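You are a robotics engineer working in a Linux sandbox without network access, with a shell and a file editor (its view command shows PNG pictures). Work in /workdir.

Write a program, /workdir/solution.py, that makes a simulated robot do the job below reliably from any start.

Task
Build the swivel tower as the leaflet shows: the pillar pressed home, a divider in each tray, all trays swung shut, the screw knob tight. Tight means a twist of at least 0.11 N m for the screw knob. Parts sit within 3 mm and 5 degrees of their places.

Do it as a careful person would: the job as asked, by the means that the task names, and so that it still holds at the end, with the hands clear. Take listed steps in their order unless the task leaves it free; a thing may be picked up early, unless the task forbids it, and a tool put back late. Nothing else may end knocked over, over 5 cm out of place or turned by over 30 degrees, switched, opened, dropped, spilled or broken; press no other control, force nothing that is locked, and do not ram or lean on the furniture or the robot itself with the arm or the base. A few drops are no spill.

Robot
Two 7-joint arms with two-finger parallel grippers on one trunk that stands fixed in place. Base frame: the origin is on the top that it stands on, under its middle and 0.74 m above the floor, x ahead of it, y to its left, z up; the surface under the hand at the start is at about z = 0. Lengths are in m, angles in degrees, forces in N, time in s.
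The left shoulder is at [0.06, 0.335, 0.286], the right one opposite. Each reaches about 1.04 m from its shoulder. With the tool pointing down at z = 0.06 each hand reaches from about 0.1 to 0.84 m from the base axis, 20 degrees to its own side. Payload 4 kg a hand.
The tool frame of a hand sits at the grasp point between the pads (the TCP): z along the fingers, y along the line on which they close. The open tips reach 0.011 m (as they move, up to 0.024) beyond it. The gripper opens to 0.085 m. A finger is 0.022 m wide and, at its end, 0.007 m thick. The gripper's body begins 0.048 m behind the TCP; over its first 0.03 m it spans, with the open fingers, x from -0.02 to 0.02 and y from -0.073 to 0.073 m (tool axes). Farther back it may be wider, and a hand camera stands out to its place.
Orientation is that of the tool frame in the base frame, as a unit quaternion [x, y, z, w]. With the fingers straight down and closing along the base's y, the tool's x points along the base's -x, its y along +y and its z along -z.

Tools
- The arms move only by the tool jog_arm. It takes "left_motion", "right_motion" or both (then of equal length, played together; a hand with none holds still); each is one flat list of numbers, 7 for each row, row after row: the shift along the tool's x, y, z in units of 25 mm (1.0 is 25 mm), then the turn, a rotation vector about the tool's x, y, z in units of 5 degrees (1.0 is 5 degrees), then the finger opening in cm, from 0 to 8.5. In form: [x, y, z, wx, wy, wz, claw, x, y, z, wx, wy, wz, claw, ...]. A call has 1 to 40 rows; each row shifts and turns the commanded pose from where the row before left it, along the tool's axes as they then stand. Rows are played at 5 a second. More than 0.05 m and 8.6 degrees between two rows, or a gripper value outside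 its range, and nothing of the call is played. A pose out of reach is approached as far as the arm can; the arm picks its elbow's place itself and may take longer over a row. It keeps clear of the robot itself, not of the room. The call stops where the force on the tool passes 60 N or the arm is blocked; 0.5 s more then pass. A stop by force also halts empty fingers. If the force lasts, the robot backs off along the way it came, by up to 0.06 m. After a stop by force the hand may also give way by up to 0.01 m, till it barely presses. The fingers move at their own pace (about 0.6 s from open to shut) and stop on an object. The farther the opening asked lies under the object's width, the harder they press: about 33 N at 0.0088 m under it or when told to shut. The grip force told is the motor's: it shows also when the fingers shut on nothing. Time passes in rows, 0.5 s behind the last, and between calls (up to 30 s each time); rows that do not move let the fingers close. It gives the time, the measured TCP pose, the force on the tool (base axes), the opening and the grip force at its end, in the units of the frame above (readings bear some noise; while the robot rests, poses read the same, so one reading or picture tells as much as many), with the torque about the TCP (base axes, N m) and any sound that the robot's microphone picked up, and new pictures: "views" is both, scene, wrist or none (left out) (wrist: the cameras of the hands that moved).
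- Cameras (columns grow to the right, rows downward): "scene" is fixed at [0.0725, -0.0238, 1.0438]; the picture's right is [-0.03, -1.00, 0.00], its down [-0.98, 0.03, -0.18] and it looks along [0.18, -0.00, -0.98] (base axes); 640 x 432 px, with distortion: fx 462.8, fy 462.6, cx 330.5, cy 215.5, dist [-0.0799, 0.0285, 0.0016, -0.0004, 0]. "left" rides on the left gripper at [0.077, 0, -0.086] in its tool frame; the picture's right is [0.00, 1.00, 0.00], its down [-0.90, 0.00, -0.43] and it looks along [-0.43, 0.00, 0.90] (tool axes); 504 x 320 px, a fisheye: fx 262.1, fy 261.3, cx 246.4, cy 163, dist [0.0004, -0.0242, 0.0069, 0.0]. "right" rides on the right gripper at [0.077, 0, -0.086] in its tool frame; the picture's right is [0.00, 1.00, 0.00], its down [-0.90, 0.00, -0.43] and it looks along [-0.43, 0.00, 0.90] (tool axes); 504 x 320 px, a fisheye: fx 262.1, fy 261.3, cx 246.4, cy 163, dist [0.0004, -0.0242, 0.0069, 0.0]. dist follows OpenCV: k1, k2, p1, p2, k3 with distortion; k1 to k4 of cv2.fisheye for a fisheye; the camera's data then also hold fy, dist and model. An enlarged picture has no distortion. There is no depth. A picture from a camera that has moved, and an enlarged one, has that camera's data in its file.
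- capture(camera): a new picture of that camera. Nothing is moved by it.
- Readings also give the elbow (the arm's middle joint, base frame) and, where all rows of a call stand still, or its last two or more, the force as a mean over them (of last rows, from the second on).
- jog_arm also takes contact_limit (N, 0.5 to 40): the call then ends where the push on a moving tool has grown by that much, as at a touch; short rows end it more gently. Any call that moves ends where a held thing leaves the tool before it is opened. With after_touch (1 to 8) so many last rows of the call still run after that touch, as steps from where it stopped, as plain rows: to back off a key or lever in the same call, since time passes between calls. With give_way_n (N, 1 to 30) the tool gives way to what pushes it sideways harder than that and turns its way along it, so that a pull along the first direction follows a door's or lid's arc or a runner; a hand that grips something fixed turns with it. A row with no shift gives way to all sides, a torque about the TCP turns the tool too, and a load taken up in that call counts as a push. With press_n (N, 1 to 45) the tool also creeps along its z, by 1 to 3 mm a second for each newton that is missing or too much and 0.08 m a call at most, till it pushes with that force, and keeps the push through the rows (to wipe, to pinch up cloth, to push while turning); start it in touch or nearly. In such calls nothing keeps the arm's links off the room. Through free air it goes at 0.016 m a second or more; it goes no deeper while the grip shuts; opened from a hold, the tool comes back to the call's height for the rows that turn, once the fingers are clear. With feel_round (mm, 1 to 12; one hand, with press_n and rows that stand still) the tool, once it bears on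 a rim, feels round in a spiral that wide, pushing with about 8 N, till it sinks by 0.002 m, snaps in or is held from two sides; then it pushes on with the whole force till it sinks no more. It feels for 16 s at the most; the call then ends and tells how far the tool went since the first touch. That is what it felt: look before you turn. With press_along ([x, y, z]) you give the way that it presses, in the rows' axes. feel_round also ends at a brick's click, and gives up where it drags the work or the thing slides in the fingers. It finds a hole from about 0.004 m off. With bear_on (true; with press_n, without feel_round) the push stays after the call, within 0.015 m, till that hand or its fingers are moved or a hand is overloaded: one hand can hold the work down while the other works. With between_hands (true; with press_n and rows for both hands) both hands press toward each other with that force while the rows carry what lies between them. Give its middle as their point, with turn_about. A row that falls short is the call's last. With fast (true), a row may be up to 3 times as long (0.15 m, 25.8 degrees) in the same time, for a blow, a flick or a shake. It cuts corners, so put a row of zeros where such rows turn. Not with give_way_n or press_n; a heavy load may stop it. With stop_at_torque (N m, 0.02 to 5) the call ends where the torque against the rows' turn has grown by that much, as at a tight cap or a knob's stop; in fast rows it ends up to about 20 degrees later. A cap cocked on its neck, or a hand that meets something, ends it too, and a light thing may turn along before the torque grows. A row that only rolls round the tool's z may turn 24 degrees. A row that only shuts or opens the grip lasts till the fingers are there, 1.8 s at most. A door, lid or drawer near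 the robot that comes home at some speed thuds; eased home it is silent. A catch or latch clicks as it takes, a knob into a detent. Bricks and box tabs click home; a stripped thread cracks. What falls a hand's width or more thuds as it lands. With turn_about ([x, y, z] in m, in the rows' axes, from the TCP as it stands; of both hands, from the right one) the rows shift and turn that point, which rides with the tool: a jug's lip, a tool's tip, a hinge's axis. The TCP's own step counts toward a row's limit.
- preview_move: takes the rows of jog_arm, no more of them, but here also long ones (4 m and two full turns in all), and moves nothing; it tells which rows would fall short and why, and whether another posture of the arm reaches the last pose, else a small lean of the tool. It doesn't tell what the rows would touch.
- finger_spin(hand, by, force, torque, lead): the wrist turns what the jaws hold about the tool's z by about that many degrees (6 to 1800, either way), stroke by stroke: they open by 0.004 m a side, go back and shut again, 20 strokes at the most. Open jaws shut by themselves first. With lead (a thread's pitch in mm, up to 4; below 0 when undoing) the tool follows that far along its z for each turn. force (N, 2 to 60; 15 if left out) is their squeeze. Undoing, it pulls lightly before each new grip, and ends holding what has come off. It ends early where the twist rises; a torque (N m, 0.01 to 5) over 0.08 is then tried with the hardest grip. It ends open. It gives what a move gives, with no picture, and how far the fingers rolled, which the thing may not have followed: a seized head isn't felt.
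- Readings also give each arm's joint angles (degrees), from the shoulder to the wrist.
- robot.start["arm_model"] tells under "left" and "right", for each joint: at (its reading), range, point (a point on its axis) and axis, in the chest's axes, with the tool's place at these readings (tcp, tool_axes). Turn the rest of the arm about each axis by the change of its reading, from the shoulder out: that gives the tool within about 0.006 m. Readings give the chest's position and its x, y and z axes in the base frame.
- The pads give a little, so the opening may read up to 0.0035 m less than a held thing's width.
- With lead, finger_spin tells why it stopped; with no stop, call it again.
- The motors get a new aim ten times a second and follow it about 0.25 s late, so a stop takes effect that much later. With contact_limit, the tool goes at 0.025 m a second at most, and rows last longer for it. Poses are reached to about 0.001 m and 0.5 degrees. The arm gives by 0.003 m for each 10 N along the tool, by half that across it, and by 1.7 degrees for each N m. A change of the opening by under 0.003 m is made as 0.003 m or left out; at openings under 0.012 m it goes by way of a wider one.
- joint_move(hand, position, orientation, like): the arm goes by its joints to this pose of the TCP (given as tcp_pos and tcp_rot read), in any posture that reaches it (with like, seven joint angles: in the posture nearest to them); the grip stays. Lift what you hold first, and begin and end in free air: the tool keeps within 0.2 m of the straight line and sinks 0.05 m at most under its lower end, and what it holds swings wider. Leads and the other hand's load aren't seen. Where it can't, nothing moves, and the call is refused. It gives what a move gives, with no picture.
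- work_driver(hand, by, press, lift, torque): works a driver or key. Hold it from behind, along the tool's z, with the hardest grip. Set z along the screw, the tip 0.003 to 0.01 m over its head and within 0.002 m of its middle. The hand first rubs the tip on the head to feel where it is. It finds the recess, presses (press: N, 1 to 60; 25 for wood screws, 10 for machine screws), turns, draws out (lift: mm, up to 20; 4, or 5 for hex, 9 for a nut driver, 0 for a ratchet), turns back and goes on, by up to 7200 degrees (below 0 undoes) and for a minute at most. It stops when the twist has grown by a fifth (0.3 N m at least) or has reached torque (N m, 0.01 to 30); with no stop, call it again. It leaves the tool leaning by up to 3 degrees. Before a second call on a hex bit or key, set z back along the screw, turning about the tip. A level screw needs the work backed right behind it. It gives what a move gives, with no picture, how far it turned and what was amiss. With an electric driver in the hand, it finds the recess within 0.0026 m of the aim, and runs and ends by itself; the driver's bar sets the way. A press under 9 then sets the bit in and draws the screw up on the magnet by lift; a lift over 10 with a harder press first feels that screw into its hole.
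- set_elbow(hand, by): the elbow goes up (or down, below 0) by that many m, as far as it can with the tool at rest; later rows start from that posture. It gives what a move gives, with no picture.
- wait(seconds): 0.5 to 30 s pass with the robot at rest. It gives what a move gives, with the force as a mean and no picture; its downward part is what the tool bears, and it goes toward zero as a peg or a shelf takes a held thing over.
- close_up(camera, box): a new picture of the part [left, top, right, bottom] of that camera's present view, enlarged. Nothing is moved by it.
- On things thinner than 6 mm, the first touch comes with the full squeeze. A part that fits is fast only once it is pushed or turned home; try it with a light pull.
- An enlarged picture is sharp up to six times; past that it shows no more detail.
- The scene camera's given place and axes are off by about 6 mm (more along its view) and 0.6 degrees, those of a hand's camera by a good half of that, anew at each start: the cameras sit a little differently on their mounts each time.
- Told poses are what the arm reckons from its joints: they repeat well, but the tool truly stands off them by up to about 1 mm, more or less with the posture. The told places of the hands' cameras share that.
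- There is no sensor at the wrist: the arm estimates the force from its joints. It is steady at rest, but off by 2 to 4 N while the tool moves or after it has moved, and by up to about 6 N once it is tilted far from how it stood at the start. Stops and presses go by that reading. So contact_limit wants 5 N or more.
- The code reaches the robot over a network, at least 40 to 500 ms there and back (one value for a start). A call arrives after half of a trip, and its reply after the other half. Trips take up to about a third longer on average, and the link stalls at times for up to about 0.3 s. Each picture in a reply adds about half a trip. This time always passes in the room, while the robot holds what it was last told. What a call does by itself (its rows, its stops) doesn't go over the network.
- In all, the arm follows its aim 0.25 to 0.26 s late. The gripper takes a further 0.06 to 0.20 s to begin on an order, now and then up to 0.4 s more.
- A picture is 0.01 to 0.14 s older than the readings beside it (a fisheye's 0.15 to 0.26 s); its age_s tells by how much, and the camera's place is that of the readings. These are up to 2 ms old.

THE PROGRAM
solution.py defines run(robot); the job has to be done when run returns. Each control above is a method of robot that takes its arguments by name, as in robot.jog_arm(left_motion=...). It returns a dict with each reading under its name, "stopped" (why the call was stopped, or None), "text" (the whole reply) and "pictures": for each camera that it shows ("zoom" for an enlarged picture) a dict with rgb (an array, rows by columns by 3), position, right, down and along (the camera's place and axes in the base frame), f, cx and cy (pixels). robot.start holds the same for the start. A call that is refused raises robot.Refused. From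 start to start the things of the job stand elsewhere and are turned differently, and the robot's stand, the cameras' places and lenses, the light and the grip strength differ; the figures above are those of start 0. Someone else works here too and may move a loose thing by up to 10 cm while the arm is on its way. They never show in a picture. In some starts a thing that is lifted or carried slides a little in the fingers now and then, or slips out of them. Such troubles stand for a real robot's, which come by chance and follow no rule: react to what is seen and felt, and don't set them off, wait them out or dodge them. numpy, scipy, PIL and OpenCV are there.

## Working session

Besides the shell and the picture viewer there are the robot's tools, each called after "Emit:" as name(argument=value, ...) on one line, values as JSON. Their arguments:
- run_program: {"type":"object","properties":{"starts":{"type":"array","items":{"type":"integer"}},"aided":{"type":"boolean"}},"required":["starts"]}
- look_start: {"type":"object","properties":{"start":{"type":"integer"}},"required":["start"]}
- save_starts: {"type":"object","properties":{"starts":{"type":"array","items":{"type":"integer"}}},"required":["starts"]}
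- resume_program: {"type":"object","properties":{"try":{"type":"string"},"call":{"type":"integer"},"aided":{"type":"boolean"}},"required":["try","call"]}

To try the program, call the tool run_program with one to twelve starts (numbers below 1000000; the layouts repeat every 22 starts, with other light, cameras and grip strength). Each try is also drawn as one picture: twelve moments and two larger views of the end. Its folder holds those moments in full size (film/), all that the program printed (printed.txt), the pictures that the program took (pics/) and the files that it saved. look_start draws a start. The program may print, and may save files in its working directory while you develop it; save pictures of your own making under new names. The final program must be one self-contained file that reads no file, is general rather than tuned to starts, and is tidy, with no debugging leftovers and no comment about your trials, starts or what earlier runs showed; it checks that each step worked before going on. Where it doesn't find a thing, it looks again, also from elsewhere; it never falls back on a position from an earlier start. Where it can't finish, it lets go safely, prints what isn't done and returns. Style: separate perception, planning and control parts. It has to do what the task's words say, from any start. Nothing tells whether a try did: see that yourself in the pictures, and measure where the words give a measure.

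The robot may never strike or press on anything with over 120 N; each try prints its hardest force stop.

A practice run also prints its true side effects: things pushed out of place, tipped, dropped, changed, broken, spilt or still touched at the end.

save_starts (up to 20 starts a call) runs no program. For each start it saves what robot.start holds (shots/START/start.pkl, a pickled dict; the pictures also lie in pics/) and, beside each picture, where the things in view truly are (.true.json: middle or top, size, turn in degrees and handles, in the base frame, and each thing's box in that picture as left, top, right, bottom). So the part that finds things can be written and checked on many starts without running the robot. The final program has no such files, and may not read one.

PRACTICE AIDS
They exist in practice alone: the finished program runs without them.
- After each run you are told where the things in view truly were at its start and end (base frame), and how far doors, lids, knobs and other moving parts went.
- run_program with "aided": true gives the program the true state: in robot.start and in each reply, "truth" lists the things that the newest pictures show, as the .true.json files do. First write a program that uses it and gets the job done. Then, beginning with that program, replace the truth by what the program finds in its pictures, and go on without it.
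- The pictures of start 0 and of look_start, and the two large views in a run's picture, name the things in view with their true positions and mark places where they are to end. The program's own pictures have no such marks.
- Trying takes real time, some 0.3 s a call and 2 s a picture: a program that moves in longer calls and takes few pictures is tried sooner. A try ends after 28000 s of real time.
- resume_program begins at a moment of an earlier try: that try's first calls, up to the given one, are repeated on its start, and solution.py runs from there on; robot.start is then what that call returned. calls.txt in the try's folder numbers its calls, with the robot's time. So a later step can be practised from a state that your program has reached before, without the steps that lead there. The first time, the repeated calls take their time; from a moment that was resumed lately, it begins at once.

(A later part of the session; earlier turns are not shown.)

```bash
cd /workdir; sed -n 1,400p src/40_planning.py
```

```text
# ======================================================================================
# Planning
# ======================================================================================

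@dataclass(eq=False)
class Grip:
    """A way to hold a part."""
    pose: np.ndarray    # of the tool, in the part's frame
    width: float        # the opening that holds the part
    opening: float      # the opening that goes round it
    cost: float

    @property
    def lean(self):
        """How far the tool leans when the part is upright."""
        return 180 - tilt_of(self.pose)


@dataclass(eq=False)
class Kind:
    """A kind of part: its shape and the ways to hold it."""
    shape: Shape
    grips: list                 # those in which it can be fitted
    spare: list                 # those that only serve to set it upright after a fall
    turns: tuple = (0,)         # turns about its z that leave it the same
    leeway: float = 2.5 * MM    # how far from its seat it may be seen to sit


@dataclass
class Step:
    """A step of the leaflet: a part, its seat in the tower, and the height where it enters."""
    name: str
    kind: Kind
    seat: np.ndarray
    entry: float

    @property
    def lift(self):
        """How far above its seat the part is clear of the tower."""
        return self.entry - self.seat[2, 3] + 7 * MM


def pinch(at, lean, depth, width, room, cost=0.0):
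    """A grip that closes along the y of a frame, with the tips `depth` beyond its origin.

    The tool comes down along the frame's z, leaning toward its x.  The depth, the part's width
    and the room beside each open finger are in millimetres.
    """
    pose = at @ turn_y(lean) @ shift(z=finger_reach(width * MM) - depth * MM) @ DOWN
    return Grip(pose, width * MM, (width + 2 * room) * MM, cost)


def spot_at(x, y, z):
    return shift(x * MM, y * MM, z * MM)


def both_ways(grips):
    """Grips with the camera on either side."""
    return [replace(grip, pose=grip.pose @ turn_z(roll)) for grip in grips for roll in (0, 180)]


def round_grips(height, depth, width, room, leans, cost=0):
    """Grips from all sides on something round that stands on the part's axis."""
    return both_ways(pinch(spot_at(0, 0, height) @ turn_z(yaw), lean, depth, width, room,
                           cost + min(lean / 25, 2))
                     for lean in leans for yaw in range(0, 360 if lean % 180 else 180, 15))


def wall_grips():
    """Grips on a tray's wall; the best are upright and let the camera look down on the sleeve."""
    grips = both_ways(pinch(turn_z(angle - 90) @ spot_at(0, 39.4, 17), lean, 7, 4.5, 6.75)
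                      for angle in (-62, -45, -30, 32, 50, 130, 148, 210, 225, 242)
                      for lean in (0, 12, -12, 24, -24, 35, -35))
    return [replace(grip, cost=grip.lean / 25 + 2 * max(-grip.pose[2, 0], 0)
                    + ((inv(grip.pose) @ ROD)[0, 3] < -0.015)) for grip in grips]


def edge_grips():
    """Grips on a divider's top edge; those that lean keep the knuckles off the rod."""
    ways = ((0, 11.5, 0), (16, 11.5, 6), (13, 11.8, 12), (10, 12.7, 17), (6, 14, 24), (0, 15, 30))
    return both_ways(pinch(spot_at(side * offset, 0, height), side * lean, 0, 3, 5.5,
                           lean / 40 + offset / 40)
                     for offset, height, lean in ways for side in (1, -1))


def fallen_divider_grips():
    """Grips across a divider that lies flat, and on its faces from the ends and from below."""
    across = [pinch(spot_at(x, 0, 10) @ turn_x(side * 90), lean, 2 - abs(lean) / 7, 20, 6,
                    abs(lean) / 15 + (24 - abs(x)) / 20)
              for x in (24, -24, 12, -12, 0) for side in (1, -1) for lean in (0, 18, -18)]
    ends = [pinch(spot_at(side * 28, 0, 10), side * lean, 4, 3, 5.5, 0.5)
            for side in (1, -1) for lean in (55, 90, 125, 155)]
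    below = [pinch(spot_at(x, 0, 8), 180, 0, 3, 5.5, 1) for x in (22, -22, 0)]
    return both_ways(across + ends + below)


def face_grips(radius, height, thickness, angles):
    """Grips on both faces of a disc, from its rim."""
    return both_ways(pinch(turn_z(angle) @ spot_at(radius, 0, height) @ turn_y(90) @ turn_z(90),
                           0, 0, thickness, 6, 1) for angle in angles)


def ear_grips(at, depth, width, leans):
    """Grips across something round that stands out from a disc at a frame's x."""
    return both_ways(pinch(at, lean, depth, width, 6, 1.5) for lean in leans)


ANY_TURN = tuple(range(0, 360, 15))
PILLAR_KIND = Kind(
    PILLAR, round_grips(103, 12, 16, 12, (0, 15, 28)),
    round_grips(100, 1, 16, 8, (45, 58)) + round_grips(85, 3, 16, 8, (58,))
    + round_grips(64, 5, 16, 8, (90, 115)) + round_grips(30, 5, 16, 8, (90, 125, 180)),
    ANY_TURN, 8 * MM)
TRAY_KIND = Kind(
    TRAY, wall_grips(),
    face_grips(26, 12, 24, (-60, -30, 0, 30, 150, 180, 210, 240))
    + ear_grips(spot_at(0, 55, 11) @ turn_z(90), 2, 19, (55, 90, 120, 150, 180)),
    leeway=5 * MM)
DIVIDER_KIND = Kind(DIVIDER, edge_grips(), fallen_divider_grips(), (0, 180), 4 * MM)
LID_KIND = Kind(
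    LID, round_grips(18, 8, 17, 9.5, (0,)) + round_grips(19, 4, 17, 9.5, (18, 32)),
    round_grips(20, 0, 17, 8, (52,)) + face_grips(27, 3.5, 7, (-120, -90, -60, -30, 0, 30, 135))
    + ear_grips(spot_at(0, 55, 5) @ turn_z(90), 2, 25, (90, 120, 150, 180))
    + ear_grips(spot_at(-53, 0, 5) @ turn_z(180), 2, 22, (90, 120, 150, 180)))
KNOB_KIND = Kind(
    KNOB, round_grips(15, 7, 28, 8, (0,)),
    round_grips(15, 5, 28, 8, (18, 33)) + round_grips(14, 2, 28, 7, (45, 57))
    + round_grips(5, 0, 18, 7, (180,)) + round_grips(14, 3, 28, 6, (90, 125, 155), cost=2),
    ANY_TURN, 9 * MM)
TURNING_GRIP = KNOB_KIND.grips[0]


def leaflet():
    """The steps of the leaflet, in their order."""
    steps = [Step("pillar", PILLAR_KIND, PEG @ shift(z=FOOT_TOP), PEG_TOP)]
    for level, tray in enumerate(TRAY_HUES):
        base = FOOT_TOP + level * TRAY_HEIGHT
        steps += [Step(tray, TRAY_KIND, shift(z=base), STUD_TOP),
                  Step(f"divider of the {tray}", DIVIDER_KIND, shift(z=base + TRAY_FLOOR),
                       base + TRAY_HEIGHT)]
    return steps + [Step("lid", LID_KIND, shift(z=LID_SEAT), STUD_TOP),
                    Step("knob", KNOB_KIND, ROD @ shift(z=THREAD_START), STUD_TOP)]


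class Chain:
    """The kinematics of one arm."""
    WRIST = 0.3095
    LEAST_ROOM = np.radians([5, 4, 5, 3, 5, 3, 6])    # what each joint keeps from its ends

    def __init__(self, model, chest):
        self.zero, self.limits = np.radians(model["at"]), np.radians(model["range"])
        self.limits[4] = np.radians([-110, 110])    # farther round, the wrist would flip over
        self.refused = []                           # joints that the robot would not swing to
        self.points = place(chest, model["point"])
        self.axes = unit(np.array(model["axis"]) @ chest[:3, :3].T)
        tool = shift(*model["tcp"])
        tool[:3, :3] = Rotation.from_matrix(np.array(model["tool_axes"]).T).as_matrix()
        self.tool = chest @ tool
        self.base, self.shoulder = shift(*self.points[0, :2]), self.points[1]
        self.upper = norm(self.points[3] - self.points[1])
        self.fore = norm(self.points[5] - self.points[3])

    def forward(self, joints):
        """The tool's pose, the Jacobian and the elbow's place."""
        rotation, offset, points, axes = np.eye(3), np.zeros(3), [], []
        for point, axis, angle in zip(self.points, self.axes, joints - self.zero):
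            points.append(rotation @ point + offset)
            axes.append(rotation @ axis)
            rotation = rotation @ cv2.Rodrigues(axis * angle)[0]
            offset = points[-1] - rotation @ point
        pose = shift(*offset)
        pose[:3, :3] = rotation
        pose = pose @ self.tool
        return pose, np.c_[np.cross(axes, pose[:3, 3] - points), axes].T, points[3]

    def solve(self, joints, pose, free=1.0, rounds=6):
        """The nearest joints that reach a pose, moving only the free ones, and the elbow's place."""
        for _ in range(rounds):
            now, jacobian, elbow = self.forward(joints)
            jacobian = jacobian * free
            turned = cv2.Rodrigues(pose[:3, :3] @ now[:3, :3].T)[0].ravel()
            error = np.r_[pose[:3, 3] - now[:3, 3], turned]
            step = jacobian.T @ np.linalg.solve(jacobian @ jacobian.T + 1e-5 * np.eye(6), error)
            joints = joints + step / max(1, 2 * abs(step).max())
            if norm(error) < 0.01:
                return joints, elbow
        return None, None

    def follow(self, joints, poses):
        """The joints along a path, moved as little as can be, as the arm does it.

        Returns the last joints and the elbow's places, or None if a joint nears its end.
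        """
        least, elbows = np.minimum(self.LEAST_ROOM, self.room(joints) - 0.01), []
        for pose in poses:
            joints, elbow = self.solve(joints, pose)
            if joints is None or (self.room(joints) < least).any():
                return None
            elbows.append(elbow)
        return joints, np.array(elbows)

    def natural(self, pose, swivel):
        """The joints that reach a pose with the elbow up and the third at `swivel`, or None."""
        joints = np.radians([0, 15, swivel, 90, 0, 75, 0])
        have, want = (complex(*(self.wrist(tool) - self.shoulder)[:2])
                      for tool in (self.forward(joints)[0], pose))
        joints[0] = np.angle(want / have) * np.sign(self.axes[0, 2])
        tool, jacobian, _ = self.forward(joints)
        joints[6] = np.radians(yaw_of(inv(tool) @ pose)) * np.sign(jacobian[3:, 6] @ tool[:3, 2])
        joints = self.solve(joints, pose, np.arange(7) != 2, 20)[0]
        if joints is None:
            return None
        joints = np.radians(wrap(np.degrees(joints)))
        return joints if (self.room(joints) > self.LEAST_ROOM).all() else None

    def room(self, joints):
        return np.minimum(joints - self.limits[:, 0], self.limits[:, 1] - joints)

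    def wrist(self, pose):
        return pose[:3, 3] - self.WRIST * pose[:3, 2]

    def forearm(self, pose):
        """The direction of the forearm with the elbow up."""
        out = self.wrist(pose) - self.shoulder
        length = norm(out)
        along = np.clip((length ** 2 + self.fore ** 2 - self.upper ** 2) / (2 * length),
                        -self.fore, self.fore)
        under = unit(out * out[2] - [0, 0, length ** 2])
        return (out / length * along + under * np.sqrt(self.fore ** 2 - along ** 2)) / self.fore

    def roll(self, pose):
        """About the angle of the last joint for a pose: 180 with the camera toward the base."""
        x, y, _ = self.forearm(pose) @ pose[:3, :3]
        return np.degrees(np.arctan2(-y, x))

    def upright(self, point, roll):
        """The pose that points straight down at a point with the given roll."""
        pose = shift(*point) @ DOWN
        return pose @ turn_z(roll - self.roll(pose))

    def is_easy(self, joints):
        """Whether the elbow is still near its highest place and the shoulder is not wound up."""
        pose, _, elbow = self.forward(joints)
        out = unit(self.wrist(pose) - self.shoulder)
        aside = unit(np.cross([0, 0, 1], out)) @ (elbow - self.shoulder)
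        return abs(aside) < 0.17 and abs(joints[2]) < np.radians(80)

    def strain(self, pose):
        """How awkward a pose is with the elbow up: 0 is easy, inf is out of reach."""
        out = self.wrist(pose) - self.shoulder
        length = norm(out)
        if not 0.252 < length < self.upper + self.fore - 0.018:
            return np.inf
        forearm, side = self.forearm(pose), unit(np.cross([0, 0, 1], out))
        ahead, aside, under = np.array([forearm, side, np.cross(side, forearm)]) @ pose[:3, 2]
        bend, twist = np.degrees(np.arctan2([np.hypot(aside, under), abs(aside)], [ahead, under]))
        over = np.maximum([(0.29 - length) / 0.04, (length - 0.66) / 0.05, (bend - 98) / 12,
                           (32 - bend) / 14, (twist - 70) / 20, (abs(self.roll(pose)) - 140) / 25], 0)
        return np.inf if bend > 113 or twist > 105 else float((over ** 2).sum())

    def balls(self, poses, elbows):
        """Balls (x, y, z, radius) that hold the arm and its hand at each pose of a path."""
        poses, share = np.array(poses), np.linspace(0.2, 1, 5)[:, None, None]
        wrists = poses[:, :3, 3] - self.WRIST * poses[:, :3, 2]
        links = np.vstack([self.shoulder + share * (elbows - self.shoulder),
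                           elbows + share * (wrists - elbows)]).reshape(-1, 3)
        hand = np.vstack([place(pose, HAND_BALLS[:, :3]) for pose in poses])
        return np.vstack([np.c_[links, np.full(len(links), 0.05)],
                          np.c_[hand, np.tile(HAND_BALLS[:, 3], len(poses))]])


HAND_BALLS = np.array([(0, 0, -250, 50), (0, 0, -195, 48), (0, 0, -135, 45), (55, 22, -158, 35),
                       (55, -22, -158, 35), (80, 0, -105, 27), (-38, 0, -105, 28), (0, 0, -80, 35),
                       (0, 48, -68, 28), (0, -48, -68, 28), (0, 0, -30, 32), (0, 0, 5, 22)]) * MM


def ball_gap(first, second):
    return (cdist(first[:, :3], second[:, :3]) - first[:, 3:] - second[:, 3]).min()


def glide(start, end, step=0.048, angle=8.3, extra_roll=0, pivot=None):
    """Poses from one pose to another: in a straight line, or in an arc round `pivot`."""
    axis = np.cross(start[:3, 2], end[:3, 2])
    swing = unit(axis) * np.arctan2(norm(axis), start[:3, 2] @ end[:3, 2])
    roll = yaw_of(inv(turn(swing) @ start) @ end) + extra_roll
    a, b = start[:3, 3], end[:3, 3]
    length = norm(b - a)
    if pivot is not None:
        first, last = complex(*a[:2] - pivot), complex(*b[:2] - pivot)
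        length = np.hypot(abs(np.log(last / first)) * max(abs(first), abs(last)), b[2] - a[2])
    count = int(np.ceil(max(1, length / step, np.hypot(roll, np.degrees(norm(swing))) / angle)))
    poses = []
    for t in np.arange(1, count + 1) / count:
        pose = turn(swing * t) @ start @ turn_z(roll * t)
        pose[:3, 3] = a + (b - a) * t
        if pivot is not None:
            spot = first * (last / first) ** t
            pose[:2, 3] = pivot + [spot.real, spot.imag]
        poses.append(pose)
    return poses


def raised(pose, height):
    """The pose, lifted to at least that height."""
    return shift(z=max(height - pose[2, 3], 0)) @ pose


def climb(start, end):
    """The poses straight up or down from one pose to another; none if they are the same."""
    return glide(start, end) if abs(end[2, 3] - start[2, 3]) > 1e-6 else []


@dataclass
class Route:
    """A way for an arm, the joints at its end and the room that it sweeps.

    A leg is a list of poses for the tool, or one pose with the joints to swing to.
    """
    legs: list
    joints: np.ndarray
    balls: np.ndarray

    def __add__(self, later):
        return Route(self.legs + later.legs, later.joints, np.vstack([self.balls, later.balls]))


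@dataclass
class Site:
    """Where a part is taken or put, what stands round it, and from how far above it is reached."""
    pose: np.ndarray
    things: list
    above: float
    crowding: dict = field(default_factory=dict)    # by the tool's pose
    visits: dict = field(default_factory=dict)      # by arm and grip


@dataclass
class Transfer:
    """A way to carry a part: which arm holds it how, and the pose that it is put to."""
    side: str
    grip: Grip
    target: np.ndarray
    cost: float
    balls: np.ndarray = None


def opposite(side):
    return "left" if side == "right" else "right"


def way_out(pose):
    """The steepest direction in which a part slides out between the pads."""
    return unit(np.array([0, 0, 1]) - pose[2, 1] * pose[:3, 1])


def robot_solids(chains):
    """The fixed parts of the robot: the arms' bases and the camera pole."""
    solids = [cylinder(55, (0, 80)), box((-110, 75), (-30, 30), (0, 125)),
              cylinder(20, (0, 1000)).moved(shift(0.02) @ turn_y(-13))]
    for chain in chains.values():
        solids += [cylinder(50, (0, 200)).moved(chain.base),
                   cylinder(72, (200, 350)).moved(chain.base)]
    return solids


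def bench_solids(bench):
    """What surrounds the work place, in the frame of the pillar's stand with the rack at -y.

    The leaflets lean behind stand and rack, a neighbour's things lie beyond the rack, and
    walls close the bench at the back and at its other end, where one more leaflet leans.
    """
    slope = shift(0.058) @ turn_y(36)
    solids = [box((0, 150), span, (0, 335)).moved(slope) for span in ((-178, 258), (-790, -350))]
    solids += [box((-230, 60), (-700, -290), (0, 80)), cylinder(24, (0, 46), (-80, 345)),
               box((-250, 250), (430, 800), (0, 40)), box((290, 400), (-1500, 1500), (0, 2000)),
               box((-1000, 400), (800, 900), (0, 2000)), box((-1050, -600), (600, 800), (0, 270))]
    return [solid.moved(bench) for solid in solids]


def lookouts(near, spacing):
    """Places to search from, the nearest first: a grid over the bench, and one in its gaps."""
    steps = [step for step in itertools.product(range(-16, 17), repeat=2) if sum(step) % 2 == 0]
    steps.sort(key=lambda step: norm(step) + 3 * (step[0] % 2))
    spots = near[:2, 3] + np.array(steps) * spacing / 2
    return [shift(x, y) for x, y in spots if 0.03 < x < 0.7 and abs(y) < 0.8]


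class Planner:
    """Chooses arms, grips and routes that keep clear of everything known."""
    HOVER, HEADROOM, STANDOFF = 0.06, 0.21, 0.08
    TABLE = box((-2000, 2000), (-2000, 2000), (-100, 0))

    def __init__(self, chains):
        self.chains, self.robot, self.bench = chains, robot_solids(chains), []
        self.place, self.skins = shift(), {}
        self.shunned = []    # tool poses at which taking the present part has failed
        self.neighbour = {side: cylinder(60, (200, 720)).moved(chains[opposite(side)].base)
                          for side in chains}
```

```bash
cd /workdir; sed -n 401,736p src/40_planning.py; cat src/50_control.py
```

```text
    def set_bench(self, pose):
        self.place, self.bench = pose, bench_solids(pose)

    def vantage(self, spot):
        """The point from which a hand looks down on a place, well off where the wall may be."""
        farthest = self.place[1, 3] + 0.65 if self.bench else 0.3
        return np.clip(spot[:3, 3], (0.22, -0.8, 0.32), (0.44, farthest, 0.32))

    def skin(self, gap):
        """Points on the fingers and on the rest of the hand."""
        if gap not in self.skins:
            self.skins[gap] = [np.vstack([solid.surface(spacing) for solid in solids(gap)])
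                               for solids, spacing in ((finger_solids, 7 * MM),
                                                       (hand_solids, 12 * MM))]
        return self.skins[gap]

    def crowding(self, pose, gap, things):
        """How near the hand comes to things at a pose: 0 is free, inf is too near."""
        fingers, hand = (place(pose, points) for points in self.skin(gap))
        balls = place(pose, HAND_BALLS[:, :3])

        def near(solids):
            return [s for s in solids if (s.distance(balls) - HAND_BALLS[:, 3]).min() < 0.045]

        things, fixed = near(things), near(self.robot + self.bench)
        spare = min(clearance(fingers, [*things, self.TABLE]) * 4 - 6 * MM,
                    clearance(hand, things) - 4 * MM, hand[:, 2].min() - 0.015,
                    clearance(np.vstack([fingers, hand]), fixed) - 8 * MM)
        return np.inf if spare < 0 else 1.5 * max(1 - spare / 0.012, 0) ** 2

    def sweep(self, side, poses, elbows):
        """The balls that an arm sweeps, or None if it would meet the bench or the other arm."""
        balls = self.chains[side].balls(poses, np.array(elbows))
        links = balls[:-len(HAND_BALLS) * len(poses)]
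        hit = any((solid.distance(links[:, :3]) < links[:, 3]).any() for solid in self.bench)
        hit |= (self.neighbour[side].distance(balls[:, :3]) < balls[:, 3] + 0.005).any()
        return None if hit else balls

    def trace(self, side, joints, poses):
        """The route along given poses, or None if the arm cannot follow them."""
        if not poses:
            return Route([], joints, np.empty((0, 4)))
        followed = self.chains[side].follow(joints, poses)
        balls = self.sweep(side, poses, followed[1]) if followed else None
        return None if balls is None else Route([(poses, None)], followed[0], balls)

    def route(self, side, joints, start, end, things, load=(), dip=0.0, fussy=False):
        """A route up, across and down, from whose end the tool can sink by `dip` and rise again.

        `load` holds points of a carried part in the tool frame.  A fussy route must leave the
        arm in a good posture.
        """
        body = np.vstack([HAND_BALLS, *(np.r_[point, 0] for point in load)])
        fixed = [*self.bench, *self.robot, self.TABLE]

        def gaps(poses, solids):
            centres = np.stack([place(pose, body[:, :3]) for pose in poses])
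            return np.array([(solid.distance(centres) - body[:, 3]).min() for solid in solids])

        allowed = gaps([start, end], fixed) - 4 * MM

        def clear(poses, margin):
            least = np.r_[np.minimum(allowed, margin), [margin] * len(things)]
            return (gaps(poses, fixed + things) > least).all()

        low = shift(z=-dip) @ end
        onward = climb(end, low) + climb(low, raised(end, self.HEADROOM if dip else 0))
        glides, spare = itertools.tee(self.glides(side, joints, start, end, clear))
        easy = (route for route in glides if self.chains[side].is_easy(route.joints))
        swings, high = self.swings(side, joints, start, end, clear), raised(end, self.HEADROOM)
        both = (first + then for first in self.glides(side, joints, start, high, clear)
                for then in self.swings(side, first.joints, high, end, clear))
        routes = itertools.chain(easy, swings, both, () if fussy else spare)
        return next((route for route in routes if self.trace(side, route.joints, onward)), None)

    def glides(self, side, joints, start, end, clear):
        """The lowest clear routes in rows: a straight one, and one round the shoulder."""
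        chain = self.chains[side]
        roll = 360 * round((chain.roll(end) - chain.roll(start) - yaw_of(inv(start) @ end)) / 360)
        for pivot in (None, chain.shoulder[:2]):
            for height in np.arange(min(start[2, 3], end[2, 3]), 0.45, 0.02):
                up, over = raised(start, height), raised(end, height)
                if clear([up, *glide(up, over, 0.02, 12, roll, pivot)], 0.015):
                    poses = (climb(start, up) + glide(up, over, extra_roll=roll, pivot=pivot)
                             + climb(over, end))
                    route = self.trace(side, joints, poses)
                    if route:
                        yield route
                    break

    def swings(self, side, joints, start, end, clear):
        """Clear routes that cross over by the joints, into the posture with the elbow up."""
        chain = self.chains[side]
        heights = np.arange(min(start[2, 3], end[2, 3]), 0.45, 0.03)
        for swivel in (0, 35, -35):
            for height in heights[heights > 0.11]:
                up, over = raised(start, height), raised(end, height)
                goal = chain.natural(over, swivel)
                if goal is None or any(abs(goal - other).max() < 0.3 for other in chain.refused):
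                    continue
                first = self.trace(side, joints, climb(start, up))
                last = first and self.trace(side, goal, climb(over, end))
                if not last:
                    continue
                poses, _, elbows = zip(*map(chain.forward, np.linspace(first.joints, goal, 24)))
                balls, path = self.sweep(side, poses, elbows), np.array(poses)[:, :3, 3]
                if (balls is not None and balls[:, 2].min() > 0.08 and clear(poses, 0.035)
                        and cdist(path, np.linspace(path[0], path[-1])).min(1).max() < 0.18
                        and path[:, 2].min() > height - 0.04):
                    yield first + Route([(over, goal)], goal, balls) + last
                    break

    def parking(self, side, joints, start, things, wanted, taken):
        """A route that leaves the room that is `wanted` and keeps out of the room that is `taken`."""
        chain, outward = self.chains[side], 1 if side == "left" else -1
        roll = np.clip(chain.roll(start), -120, 120)
        for margin, out, angle in itertools.product((0.12, 0.06, 0.02, 0), (0.38, 0.5),
                                                    range(-20, 121, 20)):
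            point = place(chain.base @ turn_z(outward * angle), (out, 0, 0.32))
            end = chain.upright(point, roll)
            hand = np.c_[place(end, HAND_BALLS[:, :3]), HAND_BALLS[:, 3]]
            if ball_gap(hand, wanted) < margin or clearance(hand[:, :3], self.bench) < 0.07:
                continue
            route = self.route(side, joints, start, end, things)
            if (route and ball_gap(chain.balls([end], chain.forward(route.joints)[2][None]), wanted)
                    > margin and ball_gap(route.balls, taken) > -0.01):
                return route
        return None

    def roll_range(self, side, joints, pose, gap, things):
        """The least and the greatest roll that the tool can take on the spot, and their room."""
        chain, ends, balls = self.chains[side], [], [np.empty((0, 4))]
        for way in (-1, 1):
            at, roll = joints, chain.roll(pose)
            while way * roll < 120:
                rolled = chain.upright(pose[:3, 3], roll + 8 * way)
                route = self.crowding(rolled, gap, things) < np.inf and self.trace(side, at, [rolled])
                if not route:
                    break
                at, roll = route.joints, roll + 8 * way
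                balls.append(route.balls)
            ends.append(roll)
        return *ends, np.vstack(balls)

    def picks(self, source, arms, grips):
        """All ways to take a part that are in reach and clear, the cheapest first."""
        picks = []
        for (side, (_, now)), grip in itertools.product(arms.items(), grips):
            chain, pose = self.chains[side], source.pose @ grip.pose
            if pose[2, 2] < -0.4:
                failed = sum(norm((pose - other)[:3, 3]) < 0.012
                             and abs(pose[:3, 1] @ other[:3, 1]) > 0.9 for other in self.shunned)
                cost = (grip.cost + 2 * failed + self.effort(side, source, pose, grip.opening)
                        + abs(chain.roll(pose) - chain.roll(now)) / 600)
                picks += [Transfer(side, grip, None, cost)] * bool(cost < np.inf)
        return sorted(picks, key=lambda pick: pick.cost)

    def choices(self, kind, source, target, picks):
        """The transfers that begin with some picks and end clear, the cheapest first."""
        choices = []
        for pick, angle in itertools.product(picks, kind.turns):
            chain, grip, part = self.chains[pick.side], pick.grip, target.pose @ turn_z(angle)
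            cost = pick.cost + self.effort(pick.side, target, part @ grip.pose, grip.opening)
            if cost < np.inf:
                cost += abs(chain.roll(part @ grip.pose) - chain.roll(source.pose @ grip.pose)) / 600
                choices.append(Transfer(pick.side, grip, part, cost))
        return sorted(choices, key=lambda choice: choice.cost)

    def effort(self, side, site, pose, opening):
        """How hard it is for an arm to work at a pose: 0 is easy, inf is impossible."""
        chain = self.chains[side]
        strain, room = chain.strain(pose), self.neighbour[side].distance(chain.wrist(pose))
        if strain == np.inf or room < 0.06:
            return np.inf
        strain += max((0.16 - room) / 0.05, 0) ** 2
        key = tuple(np.rint(pose[:3].ravel() * 1000).astype(int))
        if key not in site.crowding:
            site.crowding[key] = self.crowding(pose, opening, site.things)
        return strain + site.crowding[key]

    def visit(self, side, joints, start, site, low, load=()):
        """The route to a site, down to a pose there and up again, or None."""
        high = shift(z=site.above) @ low
        over = self.route(side, joints, start, high, site.things, load, site.above, True)
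        dip = over and self.trace(side, over.joints, climb(high, low) + climb(low, high))
        return dip and over + dip

    def rehearse(self, kind, source, target, choice, arms):
        """Whether the arm can make a transfer from where it is; notes the room that it needs."""
        side, grip = choice.side, choice.grip
        if (side, grip) not in source.visits:
            source.visits[side, grip] = self.visit(side, *arms[side], source, source.pose @ grip.pose)
        route = source.visits[side, grip]
        if route and target:
            start = shift(z=source.above) @ source.pose @ grip.pose
            load = place(inv(grip.pose), kind.shape.skin())
            then = self.visit(side, route.joints, start, target, choice.target @ grip.pose, load)
            route = then and route + then
        choice.balls = route and route.balls
        return bool(route)

    def transfer(self, kind, source, target, arms, picks):
        """The cheapest transfer that an arm can follow, or None; with no target, a mere pick."""
        tried = []
        for choice in self.choices(kind, source, target, picks) if target else picks:
            pick = source.pose @ choice.grip.pose
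            alike = sum(side == choice.side and norm(pose - pick) < 0.3 for side, pose in tried)
            if alike < 2 and len(tried) < 16:
                if self.rehearse(kind, source, target, choice, arms):
                    return choice
                tried.append((choice.side, pick))
        return None

    def free_spots(self, shape, things):
        """A few places on the table with room for a part, as near to both arms as can be."""
        radius = norm(shape.skin()[:, :2], axis=1).max() / MM
        disc = np.vstack([arc((radius + 8) * share, 2, spacing=8) for share in (1, 0.7, 0.35)])

        def ease(spot):
            return sum(min(chain.strain(chain.upright(place(spot, (0, 0, 0.03)), 0)), 3)
                       for chain in self.chains.values())

        def room(spot):
            return clearance(place(spot, disc[:, :3]), things + self.robot + self.bench)

        spots = [self.place @ shift(x, y) for x in np.arange(-0.39, -0.02, 0.03)
                 for y in np.arange(-0.23, 0.36, 0.03)]
        chosen = []
        for spot in sorted(spots, key=lambda spot: ease(spot) - 5 * min(room(spot), 0.04)):
            if len(chosen) < 6 and room(spot) > 0 and all(apart(spot, s) > 0.07 for s in chosen):
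                chosen.append(spot)
        return chosen

    def stops(self, kind, things, target, arms):
        """Where a part may be stood on its way to a target, each with the cost of going on."""
        stops = []
        for spot in self.free_spots(kind.shape, things):
            for angle in (0,) if kind.turns == ANY_TURN else np.arange(4) * 90 / len(kind.turns):
                stop = Site(spot @ turn_z(angle), things, self.HOVER)
                onward = self.choices(kind, stop, target, self.picks(stop, arms, kind.grips))
                stops.append((onward[0].cost if onward else 100, stop))
        return sorted(stops, key=lambda stop: stop[0])

    def relay(self, kind, source, stops, arms, picks):
        """The cheapest transfer to one of some stops, and its cost with that of going on."""
        ways = [(choice.cost + onward, stop) for onward, stop in stops
                for choice in self.choices(kind, source, stop, picks)[:1]]
        for cost, stop in sorted(ways, key=lambda way: way[0])[:8]:
            choice = self.transfer(kind, source, stop, arms, picks)
            if choice:
                return cost, choice
        return np.inf, None

    def landings(self, kind, side, grip, stops):
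        """The poses at which an arm can stand a part that it holds, the best first."""
        costs = [(onward + self.effort(side, stop, pose @ grip.pose, grip.opening), pose)
                 for onward, stop in stops for pose in (stop.pose @ turn_z(a) for a in kind.turns)]
        return [pose for cost, pose in sorted(costs, key=lambda way: way[0]) if cost < 100]

    def layings(self, kind, side, grip, things):
        """The poses at which an arm that points straight down can lay down a part that it holds."""
        height = max(place(inv(grip.pose), kind.shape.skin())[:, 2].max(), finger_reach(grip.width))
        return [self.chains[side].upright(place(spot, (0, 0, height)), roll) @ inv(grip.pose)
                for spot in self.free_spots(kind.shape, things) for roll in (0, 90, -90)]

    def can_share(self, first, second):
        """Whether two hands keep clear of each other in their grips on one part."""
        if first.pose[:3, 2] @ second.pose[:3, 2] > 0.55:
            return False
        for still, moving in ((first, second), (second, first)):
            solids = [solid.moved(inv(moving.pose) @ still.pose)
                      for solid in finger_solids(still.width) + hand_solids(still.width)]
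            for gap, back in ((moving.width, 0), (moving.opening, 0), (moving.opening, 0.02)):
                if clearance(np.vstack(self.skin(gap)) - [0, 0, back], solids) < 4 * MM:
                    return False
        return True

    def takeovers(self, kind, side, held, stops):
        """Grips for the other arm on a held part: first those in which it can stand the part,
        then those from which it can hand it back in such a grip, then any that lean less."""
        grips = sorted(kind.grips + kind.spare, key=lambda grip: grip.cost + grip.lean / 100)

        @functools.cache
        def stands(side, grip):
            return grip.lean < 60 and any(
                onward < 100 and self.chains[side].strain(stop.pose @ turn_z(angle) @ grip.pose) < 2
                for onward, stop in stops for angle in kind.turns[::2])

        def returns(grip):
            return any(stands(side, other) and self.can_share(grip, other) for other in grips[:150])

        for suits in (lambda grip: stands(opposite(side), grip), returns,
                      lambda grip: grip.lean < held.lean - 30):
            yield from (grip for grip in grips if self.can_share(held, grip) and suits(grip))

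    def meetings(self, side, held, taken, things):
        """The poses of a part at which the other arm can take it over, each with its cost."""
        across = unit(held.pose[:3, 2] - taken.pose[:3, 2]) * (-1 if side == "left" else 1)
        frame = shift(*held.pose[:3, 3])
        frame[:3, :3] = Rotation.align_vectors([across], [[0, 1, 0]])[0].as_matrix()
        hands, found = ((side, held), (opposite(side), taken)), []
        middle = np.clip(self.place[1, 3], -0.3, 0.3)
        for roll, pitch in itertools.product(range(-45, 46, 15), range(0, 360, 20)):
            attitude = turn_x(roll) @ turn_y(pitch) @ inv(frame)
            if max((attitude @ grip.pose)[2, 2] for _, grip in hands) > 0.05:
                continue
            for x, y, yaw in itertools.product((0.26, 0.36), (0, middle / 2, middle), (0, 30, -30)):
                pose = shift(x, y, 0.23) @ turn_z(yaw) @ attitude
                cost = sum(self.chains[arm].strain(pose @ grip.pose) for arm, grip in hands)
                found.append((cost + 3 * abs(y - middle) + abs(roll) / 90 + abs(yaw) / 90, pose))
        site = Site(shift(), things, 0)
        found = [(cost + sum(self.effort(arm, site, pose @ grip.pose, grip.opening)
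                             for arm, grip in hands), pose)
                 for cost, pose in sorted(found, key=lambda way: way[0])[:12]]
        return [way for way in found if way[0] < 12]

    def handover(self, kind, side, held, stops, arms, things):
        """How the other arm can take over a held part, or None."""
        taker, ways = opposite(side), []
        for grip in itertools.islice(self.takeovers(kind, side, held, stops), 40):
            ways += [Transfer(taker, grip, pose, cost + grip.cost)
                     for cost, pose in self.meetings(side, held, grip, things)[:3]]
            if len(ways) > 15:
                break
        load = place(inv(held.pose), kind.shape.skin())
        for way in sorted(ways, key=lambda way: way.cost):
            giving, taking = way.target @ held.pose, way.target @ way.grip.pose
            out, ready = (pose @ shift(z=-self.STANDOFF) for pose in (giving, taking))
            first = self.route(side, *arms[side], giving, things, load)
            held_out = hand_at(giving, held.width) + Body(kind.shape, way.target).solids()
            second = first and self.route(taker, *arms[taker], ready, things + held_out)
            if (second and self.trace(taker, second.joints, glide(ready, taking))
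                    and self.trace(side, first.joints, glide(giving, out))):
                return way
        return None


# ======================================================================================
# Control
# ======================================================================================

class Arm:
    """One arm with its gripper and its camera."""
    WIDE, TOUCH, HARDEST_TWIST = 85 * MM, 7, 0.4

    def __init__(self, robot, side):
        self.robot, self.side = robot, side
        start = robot.start
        chest = shift(*start["chest position"])
        chest[:3, :3] = np.array(start["chest axes"]).T
        self.chain, self.heard = Chain(start["arm_model"][side], chest), ""
        self.read(start)
        self.aim, self.claw = self.pose, self.WIDE
        self.lens, self.mount = start["pictures"][side], Mount()
        self.eye = inv(self.pose) @ told_pose(self.lens)

    def read(self, reply):
        side = self.side
        self.pose = shift(*reply[f"{side}_tcp_pos"])
        self.pose[:3, :3] = Rotation.from_quat(reply[f"{side}_tcp_rot"]).as_matrix()
        self.joints, self.gap = np.radians(reply[f"{side}_joint angles"]), reply[f"{side}_finger_gap"]
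        self.elbow, self.squeeze = np.array(reply[f"{side}_elbow"]), reply[f"{side}_grasp_force"]
        self.heard += str(reply.get("heard", ""))
        return reply

    def balls(self):
        return self.chain.balls([self.pose], self.elbow[None])

    def rows(self, poses):
        """The flat list of rows that leads from the present aim through some poses."""
        steps = np.array([step_between(a, b) for a, b in zip([self.aim, *poses], poses)])
        return np.c_[steps[:, :3] / 0.025, np.degrees(steps[:, 3:]) / 5,
                     np.full(len(poses), self.claw * 100)].ravel().tolist()

    def note(self, reply, aim):
        """Takes in the reply to rows that led to `aim`; tells why they fell short, if they did."""
        self.read(reply)
        short = reply["stopped"] or ("out of reach" if "out of reach" in reply["text"] else None)
        self.aim = self.pose if short else aim
        return short

    def play(self, poses, **options):
        """Plays rows through some poses; gives the last reply and why they fell short, if so."""
        for first in range(0, len(poses), 40):
            part = poses[first:first + 40]
            reply = self.robot.jog_arm(**{f"{self.side}_motion": self.rows(part)}, **options)
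            short = self.note(reply, part[-1])
            if short:
                break
        return reply, short

    def trim(self):
        """In free air the tool rests within a step of its aim, which keeps the aim known."""
        off = np.clip(self.aim[:3, 3] - self.pose[:3, 3], -0.65 * MM, 0.65 * MM)
        twist = np.clip(rotation_vector(self.aim @ inv(self.pose)), -0.005, 0.005)
        self.aim = turn(twist) @ self.pose
        self.aim[:3, 3] = self.pose[:3, 3] + off

    def follow(self, poses):
        """Goes through free air and comes to rest."""
        short = self.play([*poses, poses[-1]])[1]
        if short:
            raise Trouble(f"the {self.side} arm fell short: {short}")
        self.trim()

    def take(self, route):
        for way, joints in route.legs:
            if joints is None:
                self.follow(way)
            else:
                self.swing(way, joints)

    def swing(self, pose, joints):
        """Goes to a pose by the joints."""
        try:
            reply = self.robot.joint_move(
                hand=self.side, position=pose[:3, 3].tolist(), like=np.degrees(joints).tolist(),
                orientation=Rotation.from_matrix(pose[:3, :3]).as_quat().tolist())
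        except self.robot.Refused:
            self.chain.refused.append(joints)
            raise
        short = self.note(reply, pose)
        if short:
            raise Trouble(f"the {self.side} arm fell short: {short}")
        self.trim()
        self.move(pose)

    def move(self, pose, step=0.048):
        self.follow(glide(self.aim, pose, step))

    def rise(self, height, step=0.02):
        self.move(shift(z=height) @ self.aim, step)

    def feel(self, poses):
        """Goes through poses as far as the way is free; tells whether it touched something."""
        short = self.play(poses, contact_limit=self.TOUCH)[1]
        if short and "force" not in short:
            raise Trouble(f"the {self.side} arm fell short: {short}")
        return bool(short)

    def reach(self, pose, step=5 * MM):
        return self.feel(glide(self.aim, pose, step, 2))

    def press(self, force, seconds, **options):
        """Pushes straight down with a force."""
        along = (-self.pose[2, :3]).tolist()
        self.play([self.aim] * round(5 * seconds), press_n=force, press_along=along, **options)
        self.aim = self.pose

    def set_jaws(self, opening):
        self.claw = opening
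        self.play([self.aim])

    def holds(self, grip):
        return self.claw == 0 and abs(self.gap - grip.width) < max(0.15 * grip.width, 2.2 * MM)

    def twist(self, axis, angle, force):
        """Presses down and turns clockwise round an upright axis; tells if the torque stopped it."""
        angles = np.linspace(0, angle, int(np.ceil(angle / 8)) + 1)
        poses = [axis @ turn_z(-angle) @ inv(axis) @ self.aim for angle in (0, *angles)]
        short = self.play(poses, press_n=force, stop_at_torque=self.HARDEST_TWIST)[1]
        self.aim = self.pose
        if short and "torque" not in short:
            raise Trouble(f"the {self.side} arm fell short: {short}")
        return bool(short)

    def roll_to(self, roll):
        """Rolls the tool on the spot, the way that the last joint allows."""
        angle = roll - self.chain.roll(self.aim)
        shares = np.linspace(0, 1, int(abs(angle) / 20) + 2)[1:]
        self.follow([self.aim @ turn_z(share * angle) for share in shares])

    def camera(self, pose):
        """The hand's camera as it would stand with the tool at a pose."""
        return Camera(self.lens, pose @ self.eye, self.mount, hand_at(pose, self.gap))

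    def view(self, picture):
        return View(picture, self.mount, hand_at(self.pose, self.gap))

    def glance(self):
        return self.view(self.robot.capture(camera=self.side)["pictures"][self.side])

    def close_up(self, points, margin=12):
        """An enlarged view of some points."""
        camera = self.camera(self.pose)
        pixels = np.clip(camera.project(points)[0], 0, camera.size)
        middle = (pixels.min(0) + pixels.max(0)) / 2
        half = np.maximum(np.ptp(pixels, axis=0) / 2 + margin, 42)
        corners = np.clip([middle - half, middle + half], 0, camera.size).astype(int)
        reply = self.robot.close_up(camera=self.side, box=corners.ravel().tolist())
        return self.view(reply["pictures"]["zoom"])


def follow_together(robot, paths):
    """Plays a path for each of both arms at the same time and brings them to rest."""
    count = max(len(poses) for poses in paths.values()) + 1
    paths = {arm: poses + poses[-1:] * (count - len(poses)) for arm, poses in paths.items()}
    for first in range(0, count, 40):
        parts = {arm: poses[first:first + 40] for arm, poses in paths.items()}
        reply = robot.jog_arm(**{f"{arm.side}_motion": arm.rows(part) for arm, part in parts.items()})
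        if any([arm.note(reply, part[-1]) for arm, part in parts.items()]):
            return
    for arm in paths:
        arm.trim()
```

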